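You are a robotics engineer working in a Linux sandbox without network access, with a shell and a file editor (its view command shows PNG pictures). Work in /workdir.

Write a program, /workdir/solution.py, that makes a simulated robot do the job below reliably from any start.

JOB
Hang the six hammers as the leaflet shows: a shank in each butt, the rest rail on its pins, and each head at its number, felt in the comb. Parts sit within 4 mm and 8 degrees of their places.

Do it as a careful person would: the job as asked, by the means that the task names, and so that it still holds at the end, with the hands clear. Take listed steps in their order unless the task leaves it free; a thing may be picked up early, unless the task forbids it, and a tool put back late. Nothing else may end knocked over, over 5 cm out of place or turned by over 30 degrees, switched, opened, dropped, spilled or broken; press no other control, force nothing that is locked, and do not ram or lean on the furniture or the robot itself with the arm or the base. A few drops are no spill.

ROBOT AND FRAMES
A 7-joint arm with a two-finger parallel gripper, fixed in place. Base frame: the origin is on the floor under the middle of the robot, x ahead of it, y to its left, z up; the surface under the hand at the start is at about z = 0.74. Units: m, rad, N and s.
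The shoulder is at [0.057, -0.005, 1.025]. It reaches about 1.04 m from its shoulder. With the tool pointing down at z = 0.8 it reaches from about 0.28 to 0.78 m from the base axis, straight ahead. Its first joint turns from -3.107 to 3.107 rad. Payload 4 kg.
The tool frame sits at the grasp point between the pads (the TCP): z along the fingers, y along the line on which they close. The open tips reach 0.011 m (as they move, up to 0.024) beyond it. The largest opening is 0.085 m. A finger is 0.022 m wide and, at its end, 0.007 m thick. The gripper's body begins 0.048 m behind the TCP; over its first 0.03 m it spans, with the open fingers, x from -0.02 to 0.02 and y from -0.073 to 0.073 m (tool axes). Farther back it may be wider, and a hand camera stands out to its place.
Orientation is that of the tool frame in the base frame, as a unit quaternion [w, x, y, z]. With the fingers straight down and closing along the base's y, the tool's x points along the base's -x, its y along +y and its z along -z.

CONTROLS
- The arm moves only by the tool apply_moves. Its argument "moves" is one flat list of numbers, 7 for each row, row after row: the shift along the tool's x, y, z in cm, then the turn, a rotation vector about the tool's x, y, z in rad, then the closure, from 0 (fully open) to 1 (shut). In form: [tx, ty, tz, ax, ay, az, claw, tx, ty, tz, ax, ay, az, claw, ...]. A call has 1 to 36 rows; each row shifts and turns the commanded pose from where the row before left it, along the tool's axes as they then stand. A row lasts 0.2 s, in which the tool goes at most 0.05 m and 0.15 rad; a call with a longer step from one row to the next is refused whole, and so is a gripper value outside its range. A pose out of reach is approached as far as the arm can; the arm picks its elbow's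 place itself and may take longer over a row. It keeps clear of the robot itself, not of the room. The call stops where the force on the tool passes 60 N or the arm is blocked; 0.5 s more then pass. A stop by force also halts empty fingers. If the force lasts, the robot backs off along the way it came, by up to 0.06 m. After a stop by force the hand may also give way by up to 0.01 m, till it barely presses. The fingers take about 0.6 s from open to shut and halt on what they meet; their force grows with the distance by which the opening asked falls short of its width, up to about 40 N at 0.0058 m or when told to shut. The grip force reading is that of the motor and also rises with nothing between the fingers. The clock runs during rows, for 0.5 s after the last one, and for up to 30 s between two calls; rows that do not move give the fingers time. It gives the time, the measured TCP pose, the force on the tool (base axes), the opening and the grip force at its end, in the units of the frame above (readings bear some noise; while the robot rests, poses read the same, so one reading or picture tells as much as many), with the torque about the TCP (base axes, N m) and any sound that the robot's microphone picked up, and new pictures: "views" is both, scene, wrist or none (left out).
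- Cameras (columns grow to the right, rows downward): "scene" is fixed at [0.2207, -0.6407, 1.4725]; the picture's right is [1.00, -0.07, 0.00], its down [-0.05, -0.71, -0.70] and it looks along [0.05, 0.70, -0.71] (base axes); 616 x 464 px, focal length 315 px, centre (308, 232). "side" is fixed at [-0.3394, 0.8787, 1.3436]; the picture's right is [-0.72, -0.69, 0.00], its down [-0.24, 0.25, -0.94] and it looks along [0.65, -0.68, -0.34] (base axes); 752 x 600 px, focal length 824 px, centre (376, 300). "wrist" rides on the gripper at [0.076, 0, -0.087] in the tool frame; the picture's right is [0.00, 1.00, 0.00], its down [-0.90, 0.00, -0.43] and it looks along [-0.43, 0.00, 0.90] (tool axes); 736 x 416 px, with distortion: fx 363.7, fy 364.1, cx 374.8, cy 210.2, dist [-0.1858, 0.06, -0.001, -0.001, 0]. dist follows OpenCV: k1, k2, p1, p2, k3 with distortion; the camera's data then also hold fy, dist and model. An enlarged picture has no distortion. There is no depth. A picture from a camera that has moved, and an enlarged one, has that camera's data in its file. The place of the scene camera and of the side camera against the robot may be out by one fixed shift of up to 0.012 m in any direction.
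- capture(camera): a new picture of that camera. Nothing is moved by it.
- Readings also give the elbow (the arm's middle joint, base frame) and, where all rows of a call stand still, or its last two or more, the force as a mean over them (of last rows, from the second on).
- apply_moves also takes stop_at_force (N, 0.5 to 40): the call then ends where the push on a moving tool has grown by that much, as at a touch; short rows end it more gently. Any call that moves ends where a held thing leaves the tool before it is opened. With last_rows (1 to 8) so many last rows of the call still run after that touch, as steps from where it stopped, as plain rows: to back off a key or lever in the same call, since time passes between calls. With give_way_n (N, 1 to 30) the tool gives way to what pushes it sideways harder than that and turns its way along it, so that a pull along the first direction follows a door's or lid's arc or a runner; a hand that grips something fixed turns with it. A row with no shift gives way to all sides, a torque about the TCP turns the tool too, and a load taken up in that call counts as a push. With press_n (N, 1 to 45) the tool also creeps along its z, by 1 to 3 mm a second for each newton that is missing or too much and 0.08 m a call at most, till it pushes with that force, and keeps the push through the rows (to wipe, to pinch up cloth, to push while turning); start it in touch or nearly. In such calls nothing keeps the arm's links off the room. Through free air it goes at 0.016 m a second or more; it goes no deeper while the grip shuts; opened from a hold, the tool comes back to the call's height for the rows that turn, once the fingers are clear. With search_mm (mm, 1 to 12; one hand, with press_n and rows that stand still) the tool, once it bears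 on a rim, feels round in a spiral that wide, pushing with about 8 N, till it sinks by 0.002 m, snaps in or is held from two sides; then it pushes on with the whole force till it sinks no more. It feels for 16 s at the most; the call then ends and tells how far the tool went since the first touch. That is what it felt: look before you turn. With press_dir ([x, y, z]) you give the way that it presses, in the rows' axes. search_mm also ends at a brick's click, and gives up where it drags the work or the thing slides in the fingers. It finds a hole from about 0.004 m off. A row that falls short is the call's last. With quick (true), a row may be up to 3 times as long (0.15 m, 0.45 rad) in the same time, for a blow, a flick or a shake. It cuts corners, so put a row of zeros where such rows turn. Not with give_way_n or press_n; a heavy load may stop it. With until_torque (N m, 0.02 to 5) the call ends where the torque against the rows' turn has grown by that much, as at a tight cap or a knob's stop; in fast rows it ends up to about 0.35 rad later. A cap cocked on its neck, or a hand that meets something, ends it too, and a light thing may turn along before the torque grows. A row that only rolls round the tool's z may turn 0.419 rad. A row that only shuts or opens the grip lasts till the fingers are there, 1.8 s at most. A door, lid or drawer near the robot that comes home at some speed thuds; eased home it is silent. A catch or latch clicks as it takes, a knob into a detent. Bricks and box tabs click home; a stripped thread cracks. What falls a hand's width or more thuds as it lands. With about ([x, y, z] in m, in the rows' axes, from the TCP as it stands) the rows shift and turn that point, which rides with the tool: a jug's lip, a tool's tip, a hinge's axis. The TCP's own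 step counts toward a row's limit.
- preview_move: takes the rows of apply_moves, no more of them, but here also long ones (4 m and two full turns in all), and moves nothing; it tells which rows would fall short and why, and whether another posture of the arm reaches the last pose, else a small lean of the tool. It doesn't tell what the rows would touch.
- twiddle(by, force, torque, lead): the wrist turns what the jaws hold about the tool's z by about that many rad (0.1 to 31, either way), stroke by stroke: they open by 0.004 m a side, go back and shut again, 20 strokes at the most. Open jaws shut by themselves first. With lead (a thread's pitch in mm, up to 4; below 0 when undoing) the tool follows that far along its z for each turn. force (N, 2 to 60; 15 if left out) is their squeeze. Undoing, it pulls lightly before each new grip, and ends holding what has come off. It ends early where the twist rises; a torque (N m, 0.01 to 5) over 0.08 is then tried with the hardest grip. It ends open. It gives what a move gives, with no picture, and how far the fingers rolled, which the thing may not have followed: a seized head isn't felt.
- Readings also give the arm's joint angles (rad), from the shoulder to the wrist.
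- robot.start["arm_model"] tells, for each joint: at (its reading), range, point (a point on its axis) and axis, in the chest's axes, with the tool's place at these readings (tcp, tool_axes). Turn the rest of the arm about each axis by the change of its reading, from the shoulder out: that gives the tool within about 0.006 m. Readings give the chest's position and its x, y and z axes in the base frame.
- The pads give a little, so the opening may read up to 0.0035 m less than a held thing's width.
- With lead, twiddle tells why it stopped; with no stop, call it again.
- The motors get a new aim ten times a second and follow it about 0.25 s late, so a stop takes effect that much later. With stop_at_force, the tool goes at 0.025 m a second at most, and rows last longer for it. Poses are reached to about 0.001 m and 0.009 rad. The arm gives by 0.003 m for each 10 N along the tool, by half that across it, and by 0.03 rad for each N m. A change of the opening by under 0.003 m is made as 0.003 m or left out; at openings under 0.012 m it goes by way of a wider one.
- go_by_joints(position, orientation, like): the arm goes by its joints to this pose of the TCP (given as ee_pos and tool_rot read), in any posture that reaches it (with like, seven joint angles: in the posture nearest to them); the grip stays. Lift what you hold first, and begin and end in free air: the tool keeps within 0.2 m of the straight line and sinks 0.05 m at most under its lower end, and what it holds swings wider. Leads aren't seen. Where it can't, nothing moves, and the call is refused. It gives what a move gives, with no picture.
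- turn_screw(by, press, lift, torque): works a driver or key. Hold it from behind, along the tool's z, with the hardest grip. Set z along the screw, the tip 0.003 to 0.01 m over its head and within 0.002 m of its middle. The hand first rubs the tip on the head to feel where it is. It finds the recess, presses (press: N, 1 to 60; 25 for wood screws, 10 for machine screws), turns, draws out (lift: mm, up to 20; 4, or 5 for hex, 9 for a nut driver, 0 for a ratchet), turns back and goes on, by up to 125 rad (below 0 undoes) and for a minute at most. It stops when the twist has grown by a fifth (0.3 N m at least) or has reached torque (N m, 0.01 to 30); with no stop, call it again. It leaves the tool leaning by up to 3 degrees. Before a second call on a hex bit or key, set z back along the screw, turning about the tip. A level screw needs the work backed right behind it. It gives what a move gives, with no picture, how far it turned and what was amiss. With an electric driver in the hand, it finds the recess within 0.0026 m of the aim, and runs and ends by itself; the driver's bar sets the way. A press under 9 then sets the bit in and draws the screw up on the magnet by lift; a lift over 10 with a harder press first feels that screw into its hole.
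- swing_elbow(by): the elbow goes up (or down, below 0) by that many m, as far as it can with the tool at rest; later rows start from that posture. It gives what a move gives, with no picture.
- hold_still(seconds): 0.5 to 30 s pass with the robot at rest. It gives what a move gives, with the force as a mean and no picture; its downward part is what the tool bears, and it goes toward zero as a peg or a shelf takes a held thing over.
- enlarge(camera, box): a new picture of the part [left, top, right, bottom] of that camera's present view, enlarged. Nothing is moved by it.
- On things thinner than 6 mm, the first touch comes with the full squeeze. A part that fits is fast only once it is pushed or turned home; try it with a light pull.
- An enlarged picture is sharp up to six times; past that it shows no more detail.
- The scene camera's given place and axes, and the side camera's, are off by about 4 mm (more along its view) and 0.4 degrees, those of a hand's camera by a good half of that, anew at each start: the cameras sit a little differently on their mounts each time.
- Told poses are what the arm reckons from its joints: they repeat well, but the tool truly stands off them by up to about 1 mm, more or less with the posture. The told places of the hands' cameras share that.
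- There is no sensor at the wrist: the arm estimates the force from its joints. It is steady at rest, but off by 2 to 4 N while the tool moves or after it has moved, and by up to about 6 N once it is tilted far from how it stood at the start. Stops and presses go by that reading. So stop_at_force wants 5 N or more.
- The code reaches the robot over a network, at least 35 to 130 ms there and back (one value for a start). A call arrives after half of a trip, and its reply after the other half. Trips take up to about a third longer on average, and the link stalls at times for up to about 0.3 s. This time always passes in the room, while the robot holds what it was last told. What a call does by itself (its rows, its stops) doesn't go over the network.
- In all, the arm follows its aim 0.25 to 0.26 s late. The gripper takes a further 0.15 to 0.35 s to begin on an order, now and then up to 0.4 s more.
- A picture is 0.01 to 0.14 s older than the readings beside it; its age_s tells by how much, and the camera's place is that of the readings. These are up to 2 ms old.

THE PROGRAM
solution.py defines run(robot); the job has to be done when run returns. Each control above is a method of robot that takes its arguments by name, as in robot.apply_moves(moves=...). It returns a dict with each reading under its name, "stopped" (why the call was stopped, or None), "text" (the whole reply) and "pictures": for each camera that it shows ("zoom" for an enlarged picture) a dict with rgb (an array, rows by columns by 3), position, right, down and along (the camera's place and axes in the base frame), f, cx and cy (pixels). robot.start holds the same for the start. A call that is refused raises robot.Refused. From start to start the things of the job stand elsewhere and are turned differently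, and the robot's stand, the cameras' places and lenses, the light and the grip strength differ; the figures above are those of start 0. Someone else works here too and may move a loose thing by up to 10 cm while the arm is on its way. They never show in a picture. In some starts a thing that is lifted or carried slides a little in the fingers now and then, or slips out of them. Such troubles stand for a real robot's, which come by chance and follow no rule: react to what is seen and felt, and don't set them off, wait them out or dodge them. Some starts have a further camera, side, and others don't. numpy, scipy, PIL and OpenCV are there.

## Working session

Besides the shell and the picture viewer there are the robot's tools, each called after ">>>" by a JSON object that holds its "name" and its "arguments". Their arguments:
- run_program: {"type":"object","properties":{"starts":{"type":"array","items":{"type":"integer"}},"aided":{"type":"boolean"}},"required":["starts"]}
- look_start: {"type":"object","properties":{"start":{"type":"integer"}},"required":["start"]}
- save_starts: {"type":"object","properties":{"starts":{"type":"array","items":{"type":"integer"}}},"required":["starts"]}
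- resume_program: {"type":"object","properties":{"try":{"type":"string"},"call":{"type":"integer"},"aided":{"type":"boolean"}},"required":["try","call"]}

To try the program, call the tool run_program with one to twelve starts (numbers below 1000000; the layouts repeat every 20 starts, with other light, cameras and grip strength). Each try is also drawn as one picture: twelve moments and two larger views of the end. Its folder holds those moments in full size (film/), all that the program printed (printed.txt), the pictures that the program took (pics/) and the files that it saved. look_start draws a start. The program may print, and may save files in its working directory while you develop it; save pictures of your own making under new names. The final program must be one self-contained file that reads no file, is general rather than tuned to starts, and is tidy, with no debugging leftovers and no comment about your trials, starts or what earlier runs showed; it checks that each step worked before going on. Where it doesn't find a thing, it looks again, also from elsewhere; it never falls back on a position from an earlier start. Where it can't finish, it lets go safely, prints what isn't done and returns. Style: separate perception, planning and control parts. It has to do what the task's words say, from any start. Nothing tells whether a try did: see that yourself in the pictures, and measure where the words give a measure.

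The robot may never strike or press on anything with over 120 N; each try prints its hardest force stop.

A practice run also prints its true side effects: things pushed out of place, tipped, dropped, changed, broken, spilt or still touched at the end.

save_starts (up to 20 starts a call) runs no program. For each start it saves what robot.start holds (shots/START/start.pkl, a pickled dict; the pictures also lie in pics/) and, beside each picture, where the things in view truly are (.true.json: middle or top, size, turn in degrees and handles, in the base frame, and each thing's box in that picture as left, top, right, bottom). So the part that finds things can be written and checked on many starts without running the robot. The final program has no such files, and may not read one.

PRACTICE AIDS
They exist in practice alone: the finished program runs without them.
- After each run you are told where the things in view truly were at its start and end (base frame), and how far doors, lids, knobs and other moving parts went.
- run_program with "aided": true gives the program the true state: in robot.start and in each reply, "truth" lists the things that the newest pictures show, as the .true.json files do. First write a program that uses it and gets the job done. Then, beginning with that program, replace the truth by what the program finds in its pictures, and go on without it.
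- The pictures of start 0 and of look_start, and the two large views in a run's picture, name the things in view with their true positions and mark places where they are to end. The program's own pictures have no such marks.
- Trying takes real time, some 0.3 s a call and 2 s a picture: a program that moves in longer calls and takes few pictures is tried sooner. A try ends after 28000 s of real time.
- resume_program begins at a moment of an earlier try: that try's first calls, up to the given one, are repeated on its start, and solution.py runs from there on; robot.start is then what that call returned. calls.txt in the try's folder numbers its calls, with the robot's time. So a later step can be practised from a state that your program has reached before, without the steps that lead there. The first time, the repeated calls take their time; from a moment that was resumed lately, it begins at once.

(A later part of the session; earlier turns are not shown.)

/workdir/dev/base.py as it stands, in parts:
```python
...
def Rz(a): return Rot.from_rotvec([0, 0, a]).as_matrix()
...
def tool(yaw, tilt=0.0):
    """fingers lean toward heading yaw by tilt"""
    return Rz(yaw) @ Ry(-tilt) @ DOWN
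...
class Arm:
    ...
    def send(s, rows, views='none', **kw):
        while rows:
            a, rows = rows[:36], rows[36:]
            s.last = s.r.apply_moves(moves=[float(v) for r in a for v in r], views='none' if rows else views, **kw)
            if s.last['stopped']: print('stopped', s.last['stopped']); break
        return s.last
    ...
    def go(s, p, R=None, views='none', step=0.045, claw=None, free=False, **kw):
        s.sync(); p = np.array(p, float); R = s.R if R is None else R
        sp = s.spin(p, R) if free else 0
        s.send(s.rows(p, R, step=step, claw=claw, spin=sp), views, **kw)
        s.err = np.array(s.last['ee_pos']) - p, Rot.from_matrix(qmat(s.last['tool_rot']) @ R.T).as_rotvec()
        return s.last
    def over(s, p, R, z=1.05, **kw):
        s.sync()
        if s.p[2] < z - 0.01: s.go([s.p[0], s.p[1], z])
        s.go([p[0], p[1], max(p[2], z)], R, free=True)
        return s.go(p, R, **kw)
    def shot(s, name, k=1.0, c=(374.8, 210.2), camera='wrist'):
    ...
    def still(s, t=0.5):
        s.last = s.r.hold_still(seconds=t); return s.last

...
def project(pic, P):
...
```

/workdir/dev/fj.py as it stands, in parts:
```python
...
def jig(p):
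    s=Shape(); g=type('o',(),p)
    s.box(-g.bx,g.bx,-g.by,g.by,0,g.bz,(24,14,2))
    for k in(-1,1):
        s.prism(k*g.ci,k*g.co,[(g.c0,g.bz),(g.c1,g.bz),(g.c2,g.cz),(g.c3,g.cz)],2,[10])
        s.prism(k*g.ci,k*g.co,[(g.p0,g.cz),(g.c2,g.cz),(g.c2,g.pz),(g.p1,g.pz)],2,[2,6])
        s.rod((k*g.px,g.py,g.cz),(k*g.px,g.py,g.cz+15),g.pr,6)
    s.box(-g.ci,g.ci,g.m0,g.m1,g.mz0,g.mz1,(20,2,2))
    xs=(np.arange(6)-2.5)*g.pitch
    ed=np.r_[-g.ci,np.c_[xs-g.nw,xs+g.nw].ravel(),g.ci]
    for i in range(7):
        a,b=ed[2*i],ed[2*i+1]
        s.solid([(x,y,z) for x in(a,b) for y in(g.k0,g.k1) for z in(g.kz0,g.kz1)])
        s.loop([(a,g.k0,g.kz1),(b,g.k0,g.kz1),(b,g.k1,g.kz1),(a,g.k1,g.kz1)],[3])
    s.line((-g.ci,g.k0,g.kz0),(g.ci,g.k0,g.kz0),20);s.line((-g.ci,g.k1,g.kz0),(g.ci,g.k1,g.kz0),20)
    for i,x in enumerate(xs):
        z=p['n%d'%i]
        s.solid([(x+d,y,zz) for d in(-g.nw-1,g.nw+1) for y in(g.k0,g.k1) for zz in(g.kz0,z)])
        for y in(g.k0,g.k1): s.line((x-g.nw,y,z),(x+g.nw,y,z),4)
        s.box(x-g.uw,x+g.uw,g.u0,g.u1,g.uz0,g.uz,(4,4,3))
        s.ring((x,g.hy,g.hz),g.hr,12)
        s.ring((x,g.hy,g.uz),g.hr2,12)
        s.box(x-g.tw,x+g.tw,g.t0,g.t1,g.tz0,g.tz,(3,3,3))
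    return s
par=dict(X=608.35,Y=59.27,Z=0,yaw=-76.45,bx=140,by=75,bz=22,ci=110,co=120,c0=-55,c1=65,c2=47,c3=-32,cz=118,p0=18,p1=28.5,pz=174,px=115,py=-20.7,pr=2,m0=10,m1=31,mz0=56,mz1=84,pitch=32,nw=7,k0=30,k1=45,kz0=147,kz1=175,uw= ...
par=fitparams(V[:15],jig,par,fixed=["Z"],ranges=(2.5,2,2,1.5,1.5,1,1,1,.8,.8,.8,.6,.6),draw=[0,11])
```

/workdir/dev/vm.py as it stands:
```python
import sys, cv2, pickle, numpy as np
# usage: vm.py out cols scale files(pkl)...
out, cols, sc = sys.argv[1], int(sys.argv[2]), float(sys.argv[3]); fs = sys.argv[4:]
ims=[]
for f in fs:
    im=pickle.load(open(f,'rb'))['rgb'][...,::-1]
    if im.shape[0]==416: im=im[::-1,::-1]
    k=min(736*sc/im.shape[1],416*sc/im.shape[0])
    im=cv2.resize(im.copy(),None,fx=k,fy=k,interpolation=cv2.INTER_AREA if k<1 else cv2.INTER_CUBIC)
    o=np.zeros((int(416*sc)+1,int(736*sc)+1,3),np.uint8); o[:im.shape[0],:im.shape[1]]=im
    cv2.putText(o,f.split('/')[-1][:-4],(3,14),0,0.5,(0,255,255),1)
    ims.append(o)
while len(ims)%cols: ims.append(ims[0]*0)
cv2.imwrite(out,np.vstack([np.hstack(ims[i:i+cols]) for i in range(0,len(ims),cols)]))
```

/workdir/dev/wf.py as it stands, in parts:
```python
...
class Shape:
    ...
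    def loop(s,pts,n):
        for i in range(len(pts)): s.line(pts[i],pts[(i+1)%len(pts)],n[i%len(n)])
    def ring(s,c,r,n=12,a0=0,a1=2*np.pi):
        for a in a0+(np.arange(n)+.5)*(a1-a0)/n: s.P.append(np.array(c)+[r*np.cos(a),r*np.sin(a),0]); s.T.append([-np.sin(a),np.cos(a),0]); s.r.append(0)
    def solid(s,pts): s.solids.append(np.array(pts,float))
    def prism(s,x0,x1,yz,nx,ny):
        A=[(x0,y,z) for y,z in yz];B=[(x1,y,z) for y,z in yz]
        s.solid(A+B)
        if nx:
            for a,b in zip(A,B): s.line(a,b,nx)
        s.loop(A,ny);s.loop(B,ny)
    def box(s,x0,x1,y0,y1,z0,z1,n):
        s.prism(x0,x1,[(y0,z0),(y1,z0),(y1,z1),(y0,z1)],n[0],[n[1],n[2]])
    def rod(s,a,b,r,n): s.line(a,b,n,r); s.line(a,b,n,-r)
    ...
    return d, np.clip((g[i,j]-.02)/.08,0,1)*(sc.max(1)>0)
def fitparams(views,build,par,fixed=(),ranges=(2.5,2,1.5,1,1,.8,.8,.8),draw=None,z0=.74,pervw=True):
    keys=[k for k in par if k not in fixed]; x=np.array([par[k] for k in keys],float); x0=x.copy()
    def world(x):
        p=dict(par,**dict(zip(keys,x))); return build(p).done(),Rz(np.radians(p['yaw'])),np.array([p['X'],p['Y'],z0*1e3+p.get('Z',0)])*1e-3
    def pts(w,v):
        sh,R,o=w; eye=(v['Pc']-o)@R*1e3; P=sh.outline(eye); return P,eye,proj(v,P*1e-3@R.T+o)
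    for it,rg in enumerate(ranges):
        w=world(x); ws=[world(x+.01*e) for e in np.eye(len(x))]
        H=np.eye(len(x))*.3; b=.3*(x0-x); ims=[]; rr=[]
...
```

View /tmp/a.png

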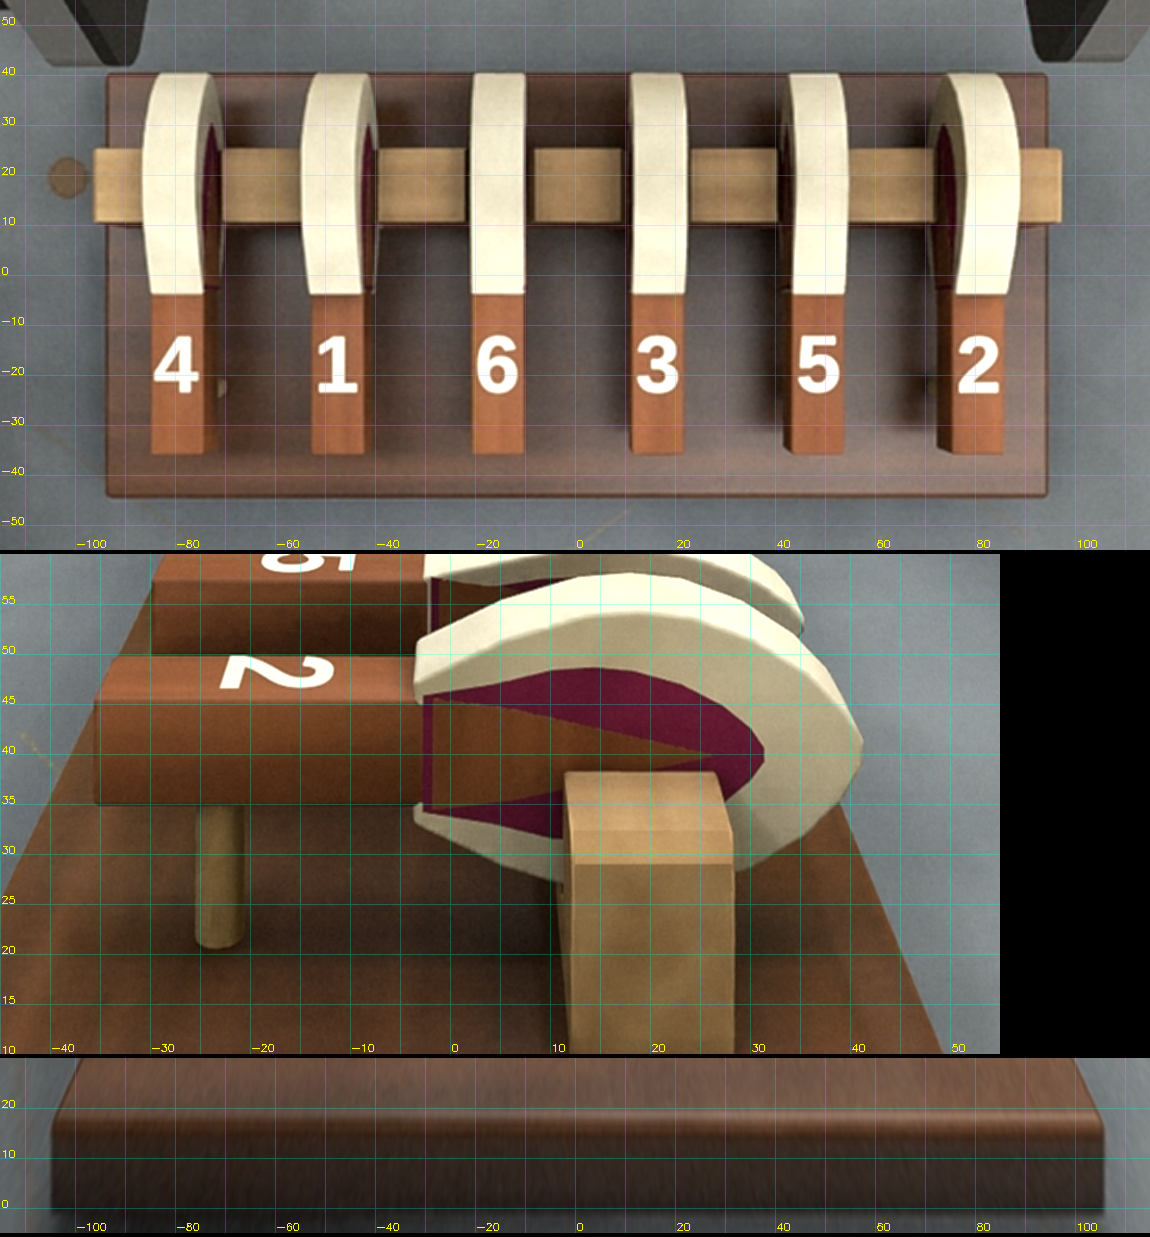

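```bash
cd /workdir; cat > dev/fr.py <<'E'
exec(open('dev/wf.py').read())
V=pickle.load(open('/tmp/V0.pkl','rb'))
order=[4,1,6,3,5,2]
def rack(p):
    s=Shape(); g=type('o',(),p)
    s.box(-g.bx,g.bx,-g.by,g.by,0,g.bz,(24,14,2))
    xs=(np.arange(6)-2.5)*g.pitch
    ed=np.r_[-g.ci,np.c_[xs-g.nw,xs+g.nw].ravel(),g.ci]
    for i in range(7):
        a,b=ed[2*i],ed[2*i+1]
        s.solid([(x,y,z) for x in(a,b) for y in(g.k0,g.k1) for z in(g.bz,g.kz1)])
        s.loop([(a,g.k0,g.kz1),(b,g.k0,g.kz1),(b,g.k1,g.kz1),(a,g.k1,g.kz1)],[3])
    for i,x in enumerate(xs):
        s.rod((x,g.py,g.bz),(x,g.py,g.z0),g.pr,6)
        s.box(x-g.w,x+g.w,g.y0,g.y1,g.z0,g.z1,(4,8,3))
        h=16-1.6*(order[i]-1); zc=(g.z0+g.z1)/2
        o=[(g.y1,g.fh),(g.ya,g.fh+(h-g.fh)*g.a/10),(g.yb,h),(g.yc,h*g.c/10),(g.yd,h*g.d/10),(g.ye,0)]
        yz=[(y,zc+z) for y,z in o]+[(y,zc-z) for y,z in o[-2::-1]]
        s.prism(x-g.fw,x+g.fw,yz,0,[3])
    return s
par=dict(X=406.5,Y=21,Z=-1,yaw=-93,bx=105,by=47.5,bz=18,pitch=32,ci=98,nw=7,k0=11,k1=26,kz1=42,py=-23,pr=2.5,w=5,y0=-35.5,y1=-3.5,z0=34.5,z1=45,fh=6.5,ya=8,a=7,yb=18,yc=28,c=8.7,yd=36,d=5,ye=41,fw=5)
fitparams(V[15:21],rack,par,fixed=["Z",'ya','yc','yd'],ranges=(2.5,2,2,1.5,1.5,1,1,1,.8,.8,.8,.6,.6),draw=[1,5])
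im1=cv2.imread('/tmp/a.png')
def stand(p):
    s=Shape(); g=type('o',(),p)
    s.box(-g.bx,g.bx,-g.by,g.by,0,g.bz,(14,14,2))
    for x in(-g.px,0,g.px):
        for y in(-g.py,g.py):
            s.rod((x,y,g.bz),(x,y,g.top-1),g.r,12); s.ring((x,y,g.top),g.r2,8)
    return s
fitparams(V[26:30],stand,dict(X=373.5,Y=228.5,Z=-1,yaw=-85,bx=60,by=45,bz=30,px=40,py=24,top=115,r=2.9,r2=2),fixed=['Z'],ranges=(2.5,2,2,1.5,1.5,1,1,1,.8,.8,.8,.6,.6),draw=[1,2])
im2=cv2.imread('/tmp/a.png')
def rail(p):
    s=Shape(); g=type('o',(),p)
    s.box(-g.bx,g.bx,-g.by,g.by,0,g.bz,(40,5,3))
    s.box(-g.fx,g.fx,g.by,g.fy,g.f0,g.f1,(40,1,3))
    for k in(-1,1): s.ring((k*g.hx,g.hy,g.bz+.3),g.r,12)
    return s
fitparams(V[21:26],rail,dict(X=606.8,Y=-235.5,Z=-1,yaw=176,bx=128,by=8,bz=16,fx=104,fy=12,f0=1,f1=15,hx=115,hy=0,r=2.4),fixed=['Z'],ranges=(4,3,2.5,2,2,1.5,1.5,1,1,1,.8,.8,.8,.6,.6),draw=[1,4])
im3=cv2.imread('/tmp/a.png')
cv2.imwrite('/tmp/a.png',cv2.resize(np.hstack([im1,im2,im3]),None,fx=.45,fy=.45,interpolation=cv2.INTER_AREA))
E
python3 dev/fr.py
```

```text
median |r| mm 0.6417892456290364
X=404.65?, Y=18.76?, yaw=-93.00, bx=104.15?, by=46.94, bz=17.23?, pitch=32.00, ci=98.79?, nw=6.35, k0=12.57?, k1=28.43?, kz1=39.11?, py=-22.56?, pr=2.01, w=4.81, y0=-34.32, y1=-2.25, z0=34.38?, z1=45.11?, fh=5.27?, a=7.51?, yb=17.62?, c=9.65?, d=5.53?, ye=43.54?, fw=5.43
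median |r| mm 0.5331210354534008
X=372.19?, Y=226.92?, yaw=-84.70, bx=59.86?, by=44.48?, bz=30.52?, px=39.57, py=23.80, top=115.42?, r=2.31, r2=2.64
median |r| mm 0.13254879802501449
X=607.58?, Y=-233.66, yaw=176.03, bx=128.62?, by=8.07, bz=14.15?, fx=104.51?, fy=11.74, f0=1.81?, f1=13.86?, hx=115.57?, hy=0.01, r=2.15
```

View /tmp/a.png

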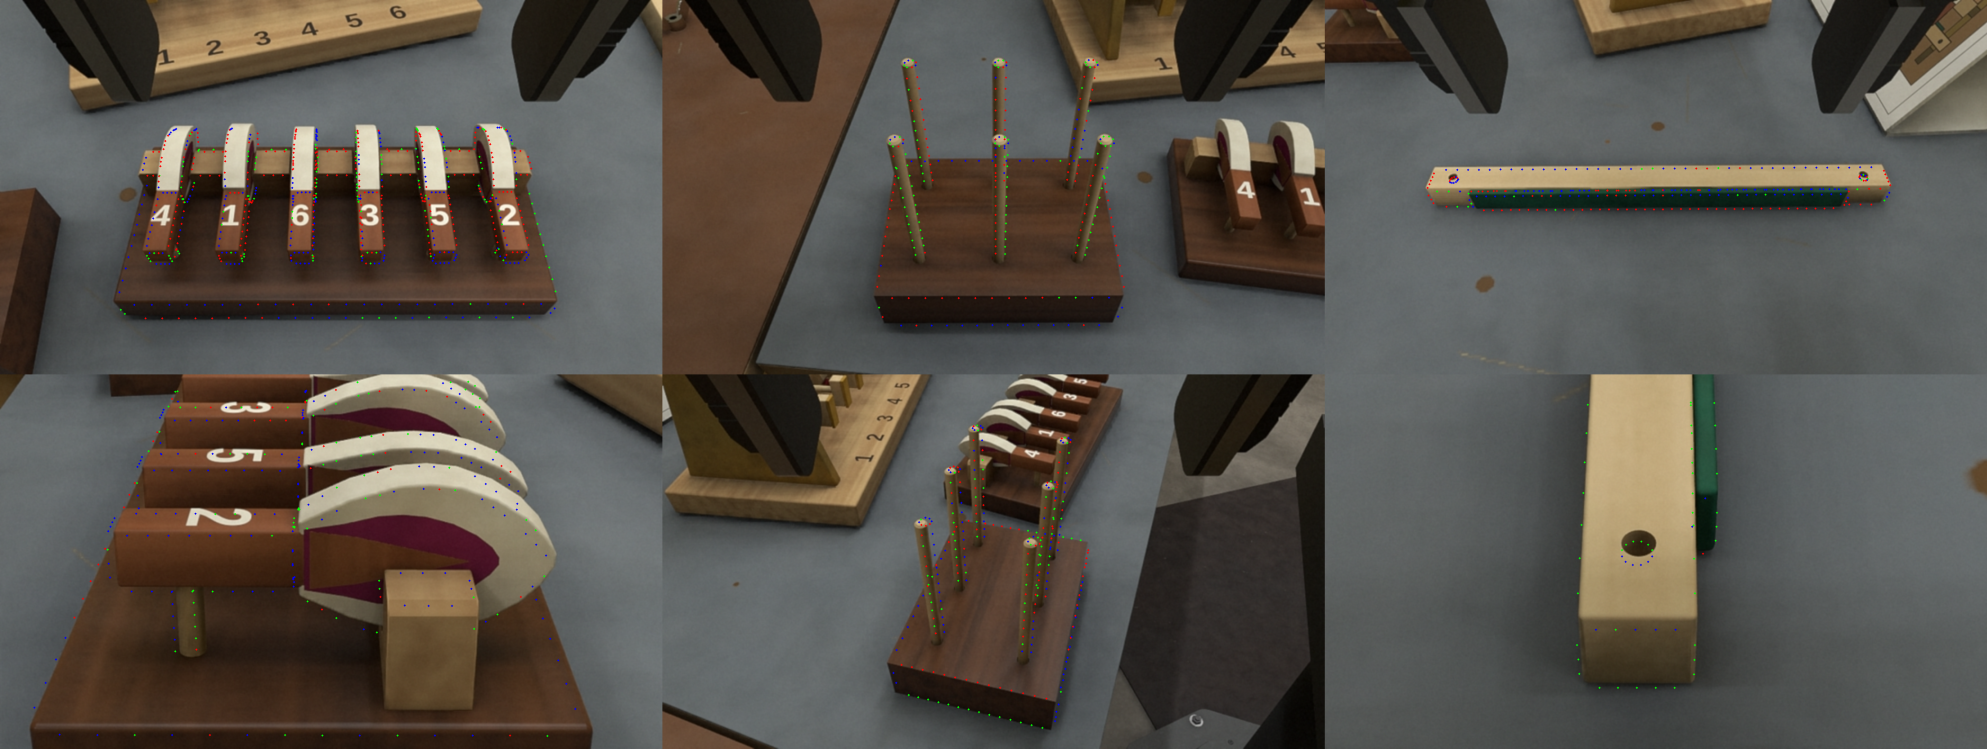

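```bash
cd /workdir; sed -i 's/pervw=True/pervw=False/' dev/wf.py; sed -i 's/Z=0,yaw=-76.45/Z=-1,yaw=-76.45/; s/bz=22,/bz=23,/; s/cz=118,/cz=118,/; s/pz=174/pz=175/; s/mz1=84/mz1=82/;s/m0=10,m1=31/m0=11,m1=33/; s/kz0=147,kz1=175/kz0=148,kz1=176/; s/uz0=74,uz=89/uz0=75,uz=90/; s/hz=88/hz=89/; s/tz0=54,tz=75/tz0=55,tz=76/; s/160+1.6/161+1.6/' dev/fj.py; sed -i 's/        s.box(x-g.uw,x+g.uw,g.u0,g.u1,g.uz0,g.uz,(4,4,3))/        s.box(x-g.uw,x+g.uw,g.u0,g.u1,g.uz0,g.uz,(4,4,3)); s.solids[-1][:,2]=s.solids[-1][:,2].clip(max=g.uz-1.5)/; /s.ring((x,g.hy,g.uz),g.hr2,12)/d' dev/fj.py; python3 dev/fj.py; python3 dev/fr.py
```

```text
median |r| mm 0.1249103322734251
X=607.75, Y=59.16, yaw=-76.44, bx=139.76, by=74.79, bz=23.21, ci=110.49, co=119.47, c0=-54.55, c1=64.21, c2=46.69, c3=-31.91, cz=117.78, p0=18.21, p1=28.85, pz=174.79, px=114.80, py=-20.72, pr=2.03, m0=11.09, m1=33.00, mz0=61.01?, mz1=81.87, pitch=31.97, nw=7.15, k0=30.12, k1=45.27, kz0=147.80, kz1=175.91, uw=6.05, u0=-11.92, u1=2.17, uz0=75.41, uz=90.22, hy=-4.93, hz=89.42, hr=2.45, hr2=4.20?, tw=4.86, t0=-44.55, t1=-36.10, tz0=55.21, tz=75.93, n0=160.87, n1=162.48, n2=164.00, n3=165.57, n4=167.17, n5=168.73
median |r| mm 0.10071780182957217
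X=405.85, Y=19.57, yaw=-93.02, bx=104.61, by=46.84, bz=18.66, pitch=31.97, ci=98.79, nw=7.04, k0=12.08, k1=27.29, kz1=39.35, py=-22.62, pr=2.47, w=5.19, y0=-34.52, y1=-2.55, z0=35.15, z1=45.56, fh=5.36, a=7.33?, yb=19.16?, c=8.85, d=5.97, ye=43.36, fw=5.27
median |r| mm 0.2089129418932326
X=373.28, Y=228.12, yaw=-84.53, bx=59.81, by=44.83, bz=30.76, px=39.95, py=24.03, top=114.92, r=2.42, r2=2.82
median |r| mm 0.12219479613643641
X=607.25, Y=-233.56, yaw=176.02, bx=127.84, by=7.97, bz=16.37, fx=103.30, fy=11.69, f0=2.73, f1=15.49, hx=114.94, hy=0.05, r=2.07
```

View /tmp/a.png

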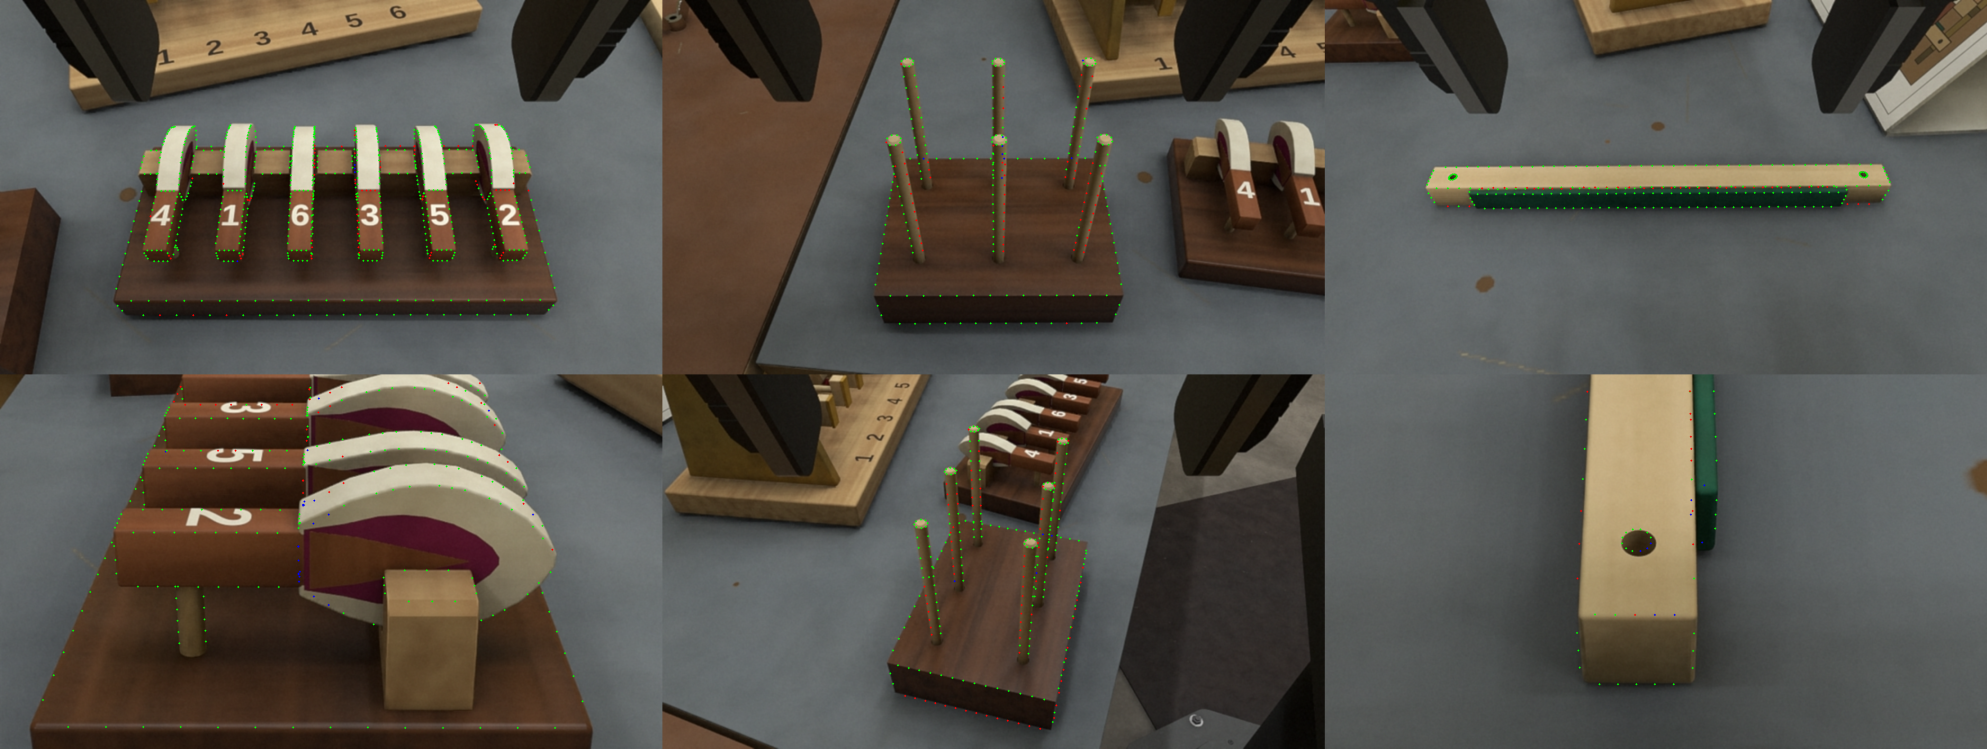

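```bash
cd /workdir; cat > dev/e6.py <<'E'
def fr(x, y, yaw):
    R = Rz(np.radians(yaw)); o = np.array([x, y, 739.0])
    return (lambda *p: (o + R @ np.array(p, float)) * 1e-3), np.radians(yaw)
J, jy = fr(607.75, 59.16, -76.44); S, sy = fr(373.28, 228.12, -84.53); K, ky = fr(405.85, 19.57, -93.02); L, ly = fr(607.25, -233.56, 176.02)
def claw(w): return 1 - w / 0.0852
def run(robot):
    a = Arm(robot)
    def show(t): print(t, {k: a.last.get(k) for k in ('time_s', 'ee_pos', 'ft_force', 'ft_torque', 'opening', 'finger_force', 'stopped')}, [l for l in a.last['text'].split('\n') if 'sound' in l or 'mic' in l])
    def side(P, k=6): a.shot('side', k, project(robot.start['pictures']['side'], P)[0], 'side')
    def grip(c): a.claw = c; a.send([[0] * 6 + [c]])
    Rs, Rj, Rk = tool(sy + np.pi / 2), tool(jy + np.pi / 2), tool(ky + np.pi / 2)
    for n, (sx, syy) in enumerate([(40, -24), (0, -24)]):
        a.claw = claw(.022)
        a.over(S(sx, syy, 115 + 35), Rs, z=.98); a.shot('pre', 2, (375, 250))
        a.go(S(sx, syy, 115 + 4), Rs); grip(1); show('grip'); a.shot('grip', 2, (375, 250))
        a.go(S(sx, syy, 115 + 4 + 40), Rs, step=.01); show('lift')
        x = -80 + 32 * n
        a.over(J(x, -5, 90 + 109 + 8), Rj, z=1.0); a.still(); show('over'); a.shot('over', 2, (375, 250)); a.shot('over', 6, (375, 190)); side(J(x, -5, 100))
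        for z in (2, -2, -6, -10, -13, -15, -17, -19):
            a.go(J(x + 1.2 * n, -5, 90 + 109 + z), Rj, stop_at_force=12); show('z %d' % z)
            if a.last['stopped']: break
        a.shot('in', 2, (375, 250))
        grip(claw(.018)); a.go(J(x, -5, 90 + 109 + 40), Rj); show('off'); a.shot('off', 2, (375, 200)); side(J(x, -5, 135), 6)
    a.claw = claw(.019)
    a.over(K(-48, -22.6, 35 + 24 + 25), Rk, z=1.0); a.shot('pre', 2, (375, 250))
    a.go(K(-48, -22.6, 35 + 24), Rk); grip(1); show('grip'); a.shot('grip', 3, (375, 290))
    a.go(K(-48, -22.6, 35 + 24 + 30), Rk, step=.005); show('lift'); a.shot('lift', 3, (375, 290))
    a.go(K(-48, -22.6, 300), Rk)
    P = np.array([0.35, 0.35, 1.12]); d = np.array([-0.3394, 0.8787, 1.3436]) - P
    Rv = tool(np.arctan2(d[1], d[0]) - .6, 1.45)
    a.over(P, Rv, z=1.12); a.still(); side(np.array(a.last['ee_pos'])); 
    a.over(K(-48, -22.6, 330), Rk, z=1.12)
    a.over(J(-80, -5, 172 + 24 + 18), Rj, z=1.02); a.still(); a.shot('over', 3, (375, 270)); side(J(-80, -5, 175))
    for z in (10, 7, 4, 2, 0, -1, -2, -3):
        a.go(J(-80, -5, 172 + 24 + z), Rj, stop_at_force=12); show('z %d' % z)
        if a.last['stopped']: break
    grip(claw(.018)); a.go(J(-80, -5, 250), Rj); a.shot('off', 3, (375, 200)); side(J(-80, -5, 175))
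E
cat dev/base.py dev/e6.py > solution.py
```

```text
(no output)
```

>>> {"name": "run_program", "arguments": {"starts": [0]}}

```text
start 0: the program ran to its end; ended at 84 s after 88 calls; force stops 0; side effects: none; picture: runs/008_start0/film.png
truly, at the start (base frame, m): hammer jig middle [0.609, 0.059, 0.828], turned -76.0 degrees; hammer shank middle [0.346, 0.266, 0.802], turned -85.0 degrees; felt hammer head middle [0.413, 0.067, 0.779], turned -93.0 degrees; hammer shank middle [0.394, 0.27, 0.802], turned -85.0 degrees; felt hammer head middle [0.407, -0.061, 0.779], turned -93.0 degrees; hammer shank middle [0.35, 0.226, 0.802], turned -85.0 degrees; felt hammer head middle [0.41, 0.003, 0.779], turned -93.0 degrees; hammer shank middle [0.398, 0.231, 0.802], turned -85.0 degrees; felt hammer head middle [0.415, 0.099, 0.779], turned -93.0 degrees; hammer shank middle [0.354, 0.186, 0.802], turned -85.0 degrees; felt hammer head middle [0.408, -0.029, 0.779], turned -93.0 degrees; hammer shank middle [0.402, 0.191, 0.802], turned -85.0 degrees; felt hammer head middle [0.412, 0.035, 0.779], turned -93.0 degrees; hammer rest rail middle [0.609, -0.236, 0.748], turned 176.0 degrees; head rack middle [0.407, 0.02, 0.761], turned -93.0 degrees; shank stand middle [0.374, 0.228, 0.755], turned -85.0 degrees
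truly, at the end (base frame, m): hammer jig middle [0.609, 0.059, 0.828], turned -76.0 degrees; hammer shank middle [0.346, 0.266, 0.802], turned -85.0 degrees; felt hammer head middle [0.611, 0.143, 0.917], turned -77.0 degrees; hammer shank middle [0.394, 0.271, 0.802], turned -85.0 degrees; felt hammer head middle [0.406, -0.06, 0.779], turned -93.0 degrees; hammer shank middle [0.593, 0.105, 0.866], turned -77.0 degrees; felt hammer head middle [0.41, 0.004, 0.779], turned -93.0 degrees; hammer shank middle [0.398, 0.231, 0.802], turned -85.0 degrees; felt hammer head middle [0.415, 0.1, 0.779], turned -93.0 degrees; hammer shank middle [0.585, 0.136, 0.866], turned -76.0 degrees; felt hammer head middle [0.408, -0.028, 0.779], turned -93.0 degrees; hammer shank middle [0.402, 0.191, 0.802], turned -85.0 degrees; felt hammer head middle [0.411, 0.036, 0.779], turned -93.0 degrees; hammer rest rail middle [0.609, -0.236, 0.748], turned 176.0 degrees; head rack middle [0.407, 0.02, 0.761], turned -93.0 degrees; shank stand middle [0.374, 0.229, 0.755], turned -85.0 degrees
0, 1.0, -1.5], 'ft_torque': [0.07, 0.05, 0.09], 'opening': 0.0055, 'finger_force': 36.7, 'stopped': None} []
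z -17 {'time_s': 39.6, 'ee_pos': [0.5922, 0.1032, 0.922], 'ft_force': [-2.4, 0.1, 1.8], 'ft_torque': [-0.13, -0.23, 0.12], 'opening': 0.0055, 'finger_force': 36.9, 'stopped': None} []
z -19 {'time_s': 40.3, 'ee_pos': [0.5927, 0.1035, 0.922], 'ft_force': [-3.1, -0.3, 6.1], 'ft_torque': [-0.09, -0.26, 0.1], 'opening': 0.0055, 'finger_force': 36.9, 'stopped': None} []
off {'time_s': 42.8, 'ee_pos': [0.5912, 0.1049, 0.9742], 'ft_force': [-0.9, -0.4, -1.7], 'ft_torque': [-0.02, -0.27, -0.02], 'opening': 0.018, 'finger_force': 0.0, 'stopped': None} []
grip {'time_s': 48.8, 'ee_pos': [0.3867, 0.0692, 0.7979], 'ft_force': [-0.6, -0.3, 0.0], 'ft_torque': [0.03, -0.01, 0.04], 'opening': 0.0103, 'finger_force': 39.6, 'stopped': None} []
lift {'time_s': 50.8, 'ee_pos': [0.3856, 0.0685, 0.8286], 'ft_force': [-0.6, 0.1, -2.4], 'ft_torque': [0.02, -0.13, -0.14], 'opening': 0.0103, 'finger_force': 40.0, 'stopped': None} []
z 10 {'time_s': 75.5, 'ee_pos': [0.5839, 0.1356, 0.9443], 'ft_force': [-2.1, -0.3, 0.7], 'ft_torque': [0.01, -0.35, 0.23], 'opening': 0.0103, 'finger_force': 40.1, 'stopped': None} []
z 7 {'time_s': 76.2, 'ee_pos': [0.5841, 0.1357, 0.9428], 'ft_force': [-1.7, -0.6, 1.1], 'ft_torque': [0.04, -0.14, 0.25], 'opening': 0.0103, 'finger_force': 39.9, 'stopped': None} []
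z 4 {'time_s': 77.2, 'ee_pos': [0.5843, 0.1353, 0.9383], 'ft_force': [-1.1, -1.9, -0.8], 'ft_torque': [-0.07, -0.12, 0.13], 'opening': 0.0103, 'finger_force': 40.4, 'stopped': None} []
z 2 {'time_s': 77.9, 'ee_pos': [0.5846, 0.1356, 0.9379], 'ft_force': [-1.5, -2.8, 0.8], 'ft_torque': [-0.15, -0.24, 0.02], 'opening': 0.0103, 'finger_force': 39.6, 'stopped': None} []
z 0 {'time_s': 78.7, 'ee_pos': [0.5847, 0.1358, 0.9357], 'ft_force': [-0.3, -2.8, 1.4], 'ft_torque': [-0.16, -0.22, 0.03], 'opening': 0.0103, 'finger_force': 39.9, 'stopped': None} []
z -1 {'time_s': 79.5, 'ee_pos': [0.5848, 0.1358, 0.935], 'ft_force': [1.5, -3.5, 3.0], 'ft_torque': [-0.14, -0.26, -0.08], 'opening': 0.0103, 'finger_force': 39.9, 'stopped': None} []
z -2 {'time_s': 80.2, 'ee_pos': [0.5846, 0.1358, 0.9346], 'ft_force': [-0.3, -3.7, 5.7], 'ft_torque': [-0.04, -0.4, 0.02], 'opening': 0.0103, 'finger_force': 39.3, 'stopped': None} []
z -3 {'time_s': 81.0, 'ee_pos': [0.5845, 0.1357, 0.934], 'ft_force': [0.4, -4.3, 8.2], 'ft_torque': [0.03, -0.6, -0.08], 'opening': 0.0103, 'finger_force': 39.6, 'stopped': None} []
```

```bash
cd /workdir; cat runs/008_start0/printed.txt | cut -c1-220; ls runs/008_start0/*.pkl;  python3 dev/vm.py /tmp/a.png 3 .85 runs/008_start0/v00[1-8]*.pkl runs/008_start0/v01[7-9]*.pkl runs/008_start0/v02*.pkl
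```

```text
grip {'time_s': 4.9, 'ee_pos': [0.3538, 0.186, 0.8578], 'ft_force': [-0.9, 0.2, -1.3], 'ft_torque': [-0.14, -0.13, 0.05], 'opening': 0.0055, 'finger_force': 37.5, 'stopped': None} []
lift {'time_s': 6.5, 'ee_pos': [0.3533, 0.186, 0.8979], 'ft_force': [-1.4, 0.4, -2.4], 'ft_torque': [-0.03, -0.31, -0.13], 'opening': 0.0055, 'finger_force': 37.5, 'stopped': None} []
over {'time_s': 11.6, 'ee_pos': [0.5846, 0.1358, 0.9459], 'ft_force': [-1.1, -1.3, -0.1], 'ft_torque': [0.15, -0.16, 0.05], 'opening': 0.0055, 'finger_force': 37.2, 'stopped': None} []
z 2 {'time_s': 12.6, 'ee_pos': [0.5837, 0.1356, 0.9401], 'ft_force': [-2.1, -0.7, 0.8], 'ft_torque': [0.06, -0.32, -0.03], 'opening': 0.0055, 'finger_force': 36.8, 'stopped': None} []
z -2 {'time_s': 13.4, 'ee_pos': [0.5841, 0.1355, 0.9355], 'ft_force': [-0.6, -0.5, 0.6], 'ft_torque': [-0.01, -0.27, 0.1], 'opening': 0.0055, 'finger_force': 37.3, 'stopped': None} []
z -6 {'time_s': 14.2, 'ee_pos': [0.584, 0.136, 0.9325], 'ft_force': [-0.9, -1.2, 0.6], 'ft_torque': [0.04, -0.18, 0.1], 'opening': 0.0055, 'finger_force': 37.3, 'stopped': None} []
z -10 {'time_s': 14.9, 'ee_pos': [0.584, 0.1351, 0.9278], 'ft_force': [-1.1, -0.7, 0.7], 'ft_torque': [-0.26, -0.23, 0.13], 'opening': 0.0055, 'finger_force': 37.0, 'stopped': None} []
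z -13 {'time_s': 15.7, 'ee_pos': [0.5846, 0.1359, 0.9249], 'ft_force': [-0.8, -2.1, 1.8], 'ft_torque': [-0.33, -0.12, 0.19], 'opening': 0.0055, 'finger_force': 38.2, 'stopped': None} []
z -15 {'time_s': 16.5, 'ee_pos': [0.5844, 0.1363, 0.9241], 'ft_force': [-1.4, -2.5, 1.6], 'ft_torque': [-0.31, -0.17, 0.25], 'opening': 0.0055, 'finger_force': 37.7, 'stopped': None} []
z -17 {'time_s': 17.2, 'ee_pos': [0.584, 0.1355, 0.9214], 'ft_force': [-1.2, -0.4, 2.7], 'ft_torque': [-0.31, -0.16, 0.14], 'opening': 0.0055, 'finger_force': 37.5, 'stopped': None} []
z -19 {'time_s': 18.0, 'ee_pos': [0.5845, 0.1359, 0.9213], 'ft_force': [-2.4, -3.0, 7.5], 'ft_torque': [-0.29, -0.28, 0.19], 'opening': 0.0055, 'finger_force': 36.8, 'stopped': None} []
off {'time_s': 20.4, 'ee_pos': [0.5835, 0.1356, 0.9747], 'ft_force': [-1.2, -1.2, -2.6], 'ft_torque': [0.01, -0.2, -0.12], 'opening': 0.018, 'finger_force': 0.1, 'stopped': None} []
grip {'time_s': 25.6, 'ee_pos': [0.3497, 0.226, 0.8585], 'ft_force': [-1.5, -0.4, -1.2], 'ft_torque': [0.03, -0.26, 0.09], 'opening': 0.0055, 'finger_force': 37.5, 'stopped': None} []
lift {'time_s': 27.0, 'ee_pos': [0.3496, 0.2259, 0.8983], 'ft_force': [-1.1, -0.2, -2.4], 'ft_torque': [0.02, -0.28, -0.11], 'opening': 0.0055, 'finger_force': 37.0, 'stopped': None} []
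over {'time_s': 33.7, 'ee_pos': [0.5911, 0.1038, 0.9467], 'ft_force': [-1.4, 1.0, 0.2], 'ft_torque': [-0.23, -0.19, -0.03], 'opening': 0.0055, 'finger_force': 37.9, 'stopped': None} []
z 2 {'time_s': 34.7, 'ee_pos': [0.5929, 0.1034, 0.9394], 'ft_force': [-1.4, 1.1, -0.8], 'ft_torque': [-0.31, -0.19, -0.04], 'opening': 0.0055, 'finger_force': 37.0, 'stopped': None} []
z -2 {'time_s': 35.6, 'ee_pos': [0.592, 0.1036, 0.9365], 'ft_force': [-2.6, 0.1, 0.2], 'ft_torque': [0.03, -0.37, 0.14], 'opening': 0.0055, 'finger_force': 37.3, 'stopped': None} []
z -6 {'time_s': 36.4, 'ee_pos': [0.5918, 0.1039, 0.9317], 'ft_force': [-0.5, 0.7, 0.2], 'ft_torque': [-0.09, -0.08, 0.13], 'opening': 0.0055, 'finger_force': 37.7, 'stopped': None} []
z -10 {'time_s': 37.3, 'ee_pos': [0.5917, 0.1034, 0.9281], 'ft_force': [-0.4, 0.9, 0.8], 'ft_torque': [-0.04, -0.14, 0.12], 'opening': 0.0055, 'finger_force': 37.3, 'stopped': None} []
z -13 {'time_s': 38.0, 'ee_pos': [0.5914, 0.1038, 0.9244], 'ft_force': [-1.4, -0.5, 0.0], 'ft_torque': [0.18, -0.28, 0.15], 'opening': 0.0055, 'finger_force': 37.4, 'stopped': None} []
z -15 {'time_s': 38.8, 'ee_pos': [0.5918, 0.1034, 0.9236], 'ft_force': [-1.0, 1.0, -1.5], 'ft_torque': [0.07, 0.05, 0.09], 'opening': 0.0055, 'finger_force': 36.7, 'stopped': None} []
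z -17 {'time_s': 39.6, 'ee_pos': [0.5922, 0.1032, 0.922], 'ft_force': [-2.4, 0.1, 1.8], 'ft_torque': [-0.13, -0.23, 0.12], 'opening': 0.0055, 'finger_force': 36.9, 'stopped': None} []
z -19 {'time_s': 40.3, 'ee_pos': [0.5927, 0.1035, 0.922], 'ft_force': [-3.1, -0.3, 6.1], 'ft_torque': [-0.09, -0.26, 0.1], 'opening': 0.0055, 'finger_force': 36.9, 'stopped': None} []
off {'time_s': 42.8, 'ee_pos': [0.5912, 0.1049, 0.9742], 'ft_force': [-0.9, -0.4, -1.7], 'ft_torque': [-0.02, -0.27, -0.02], 'opening': 0.018, 'finger_force': 0.0, 'stopped': None} []
grip {'time_s': 48.8, 'ee_pos': [0.3867, 0.0692, 0.7979], 'ft_force': [-0.6, -0.3, 0.0], 'ft_torque': [0.03, -0.01, 0.04], 'opening': 0.0103, 'finger_force': 39.6, 'stopped': None} []
lift {'time_s': 50.8, 'ee_pos': [0.3856, 0.0685, 0.8286], 'ft_force': [-0.6, 0.1, -2.4], 'ft_torque': [0.02, -0.13, -0.14], 'opening': 0.0103, 'finger_force': 40.0, 'stopped': None} []
z 10 {'time_s': 75.5, 'ee_pos': [0.5839, 0.1356, 0.9443], 'ft_force': [-2.1, -0.3, 0.7], 'ft_torque': [0.01, -0.35, 0.23], 'opening': 0.0103, 'finger_force': 40.1, 'stopped': None} []
z 7 {'time_s': 76.2, 'ee_pos': [0.5841, 0.1357, 0.9428], 'ft_force': [-1.7, -0.6, 1.1], 'ft_torque': [0.04, -0.14, 0.25], 'opening': 0.0103, 'finger_force': 39.9, 'stopped': None} []
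z 4 {'time_s': 77.2, 'ee_pos': [0.5843, 0.1353, 0.9383], 'ft_force': [-1.1, -1.9, -0.8], 'ft_torque': [-0.07, -0.12, 0.13], 'opening': 0.0103, 'finger_force': 40.4, 'stopped': None} []
z 2 {'time_s': 77.9, 'ee_pos': [0.5846, 0.1356, 0.9379], 'ft_force': [-1.5, -2.8, 0.8], 'ft_torque': [-0.15, -0.24, 0.02], 'opening': 0.0103, 'finger_force': 39.6, 'stopped': None} []
z 0 {'time_s': 78.7, 'ee_pos': [0.5847, 0.1358, 0.9357], 'ft_force': [-0.3, -2.8, 1.4], 'ft_torque': [-0.16, -0.22, 0.03], 'opening': 0.0103, 'finger_force': 39.9, 'stopped': None} []
z -1 {'time_s': 79.5, 'ee_pos': [0.5848, 0.1358, 0.935], 'ft_force': [1.5, -3.5, 3.0], 'ft_torque': [-0.14, -0.26, -0.08], 'opening': 0.0103, 'finger_force': 39.9, 'stopped': None} []
z -2 {'time_s': 80.2, 'ee_pos': [0.5846, 0.1358, 0.9346], 'ft_force': [-0.3, -3.7, 5.7], 'ft_torque': [-0.04, -0.4, 0.02], 'opening': 0.0103, 'finger_force': 39.3, 'stopped': None} []
z -3 {'time_s': 81.0, 'ee_pos': [0.5845, 0.1357, 0.934], 'ft_force': [0.4, -4.3, 8.2], 'ft_torque': [0.03, -0.6, -0.08], 'opening': 0.0103, 'finger_force': 39.6, 'stopped': None} []
runs/008_start0/v001_pre.pkl
runs/008_start0/v002_grip.pkl
runs/008_start0/v003_over.pkl
runs/008_start0/v004_over.pkl
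runs/008_start0/v005_side.pkl
runs/008_start0/v006_in.pkl
runs/008_start0/v007_off.pkl
runs/008_start0/v008_side.pkl
runs/008_start0/v009_pre.pkl
runs/008_start0/v010_grip.pkl
runs/008_start0/v011_over.pkl
runs/008_start0/v012_over.pkl
runs/008_start0/v013_side.pkl
runs/008_start0/v014_in.pkl
runs/008_start0/v015_off.pkl
runs/008_start0/v016_side.pkl
runs/008_start0/v017_pre.pkl
runs/008_start0/v018_grip.pkl
runs/008_start0/v019_lift.pkl
runs/008_start0/v020_side.pkl
runs/008_start0/v021_over.pkl
runs/008_start0/v022_side.pkl
runs/008_start0/v023_off.pkl
runs/008_start0/v024_side.pkl
```

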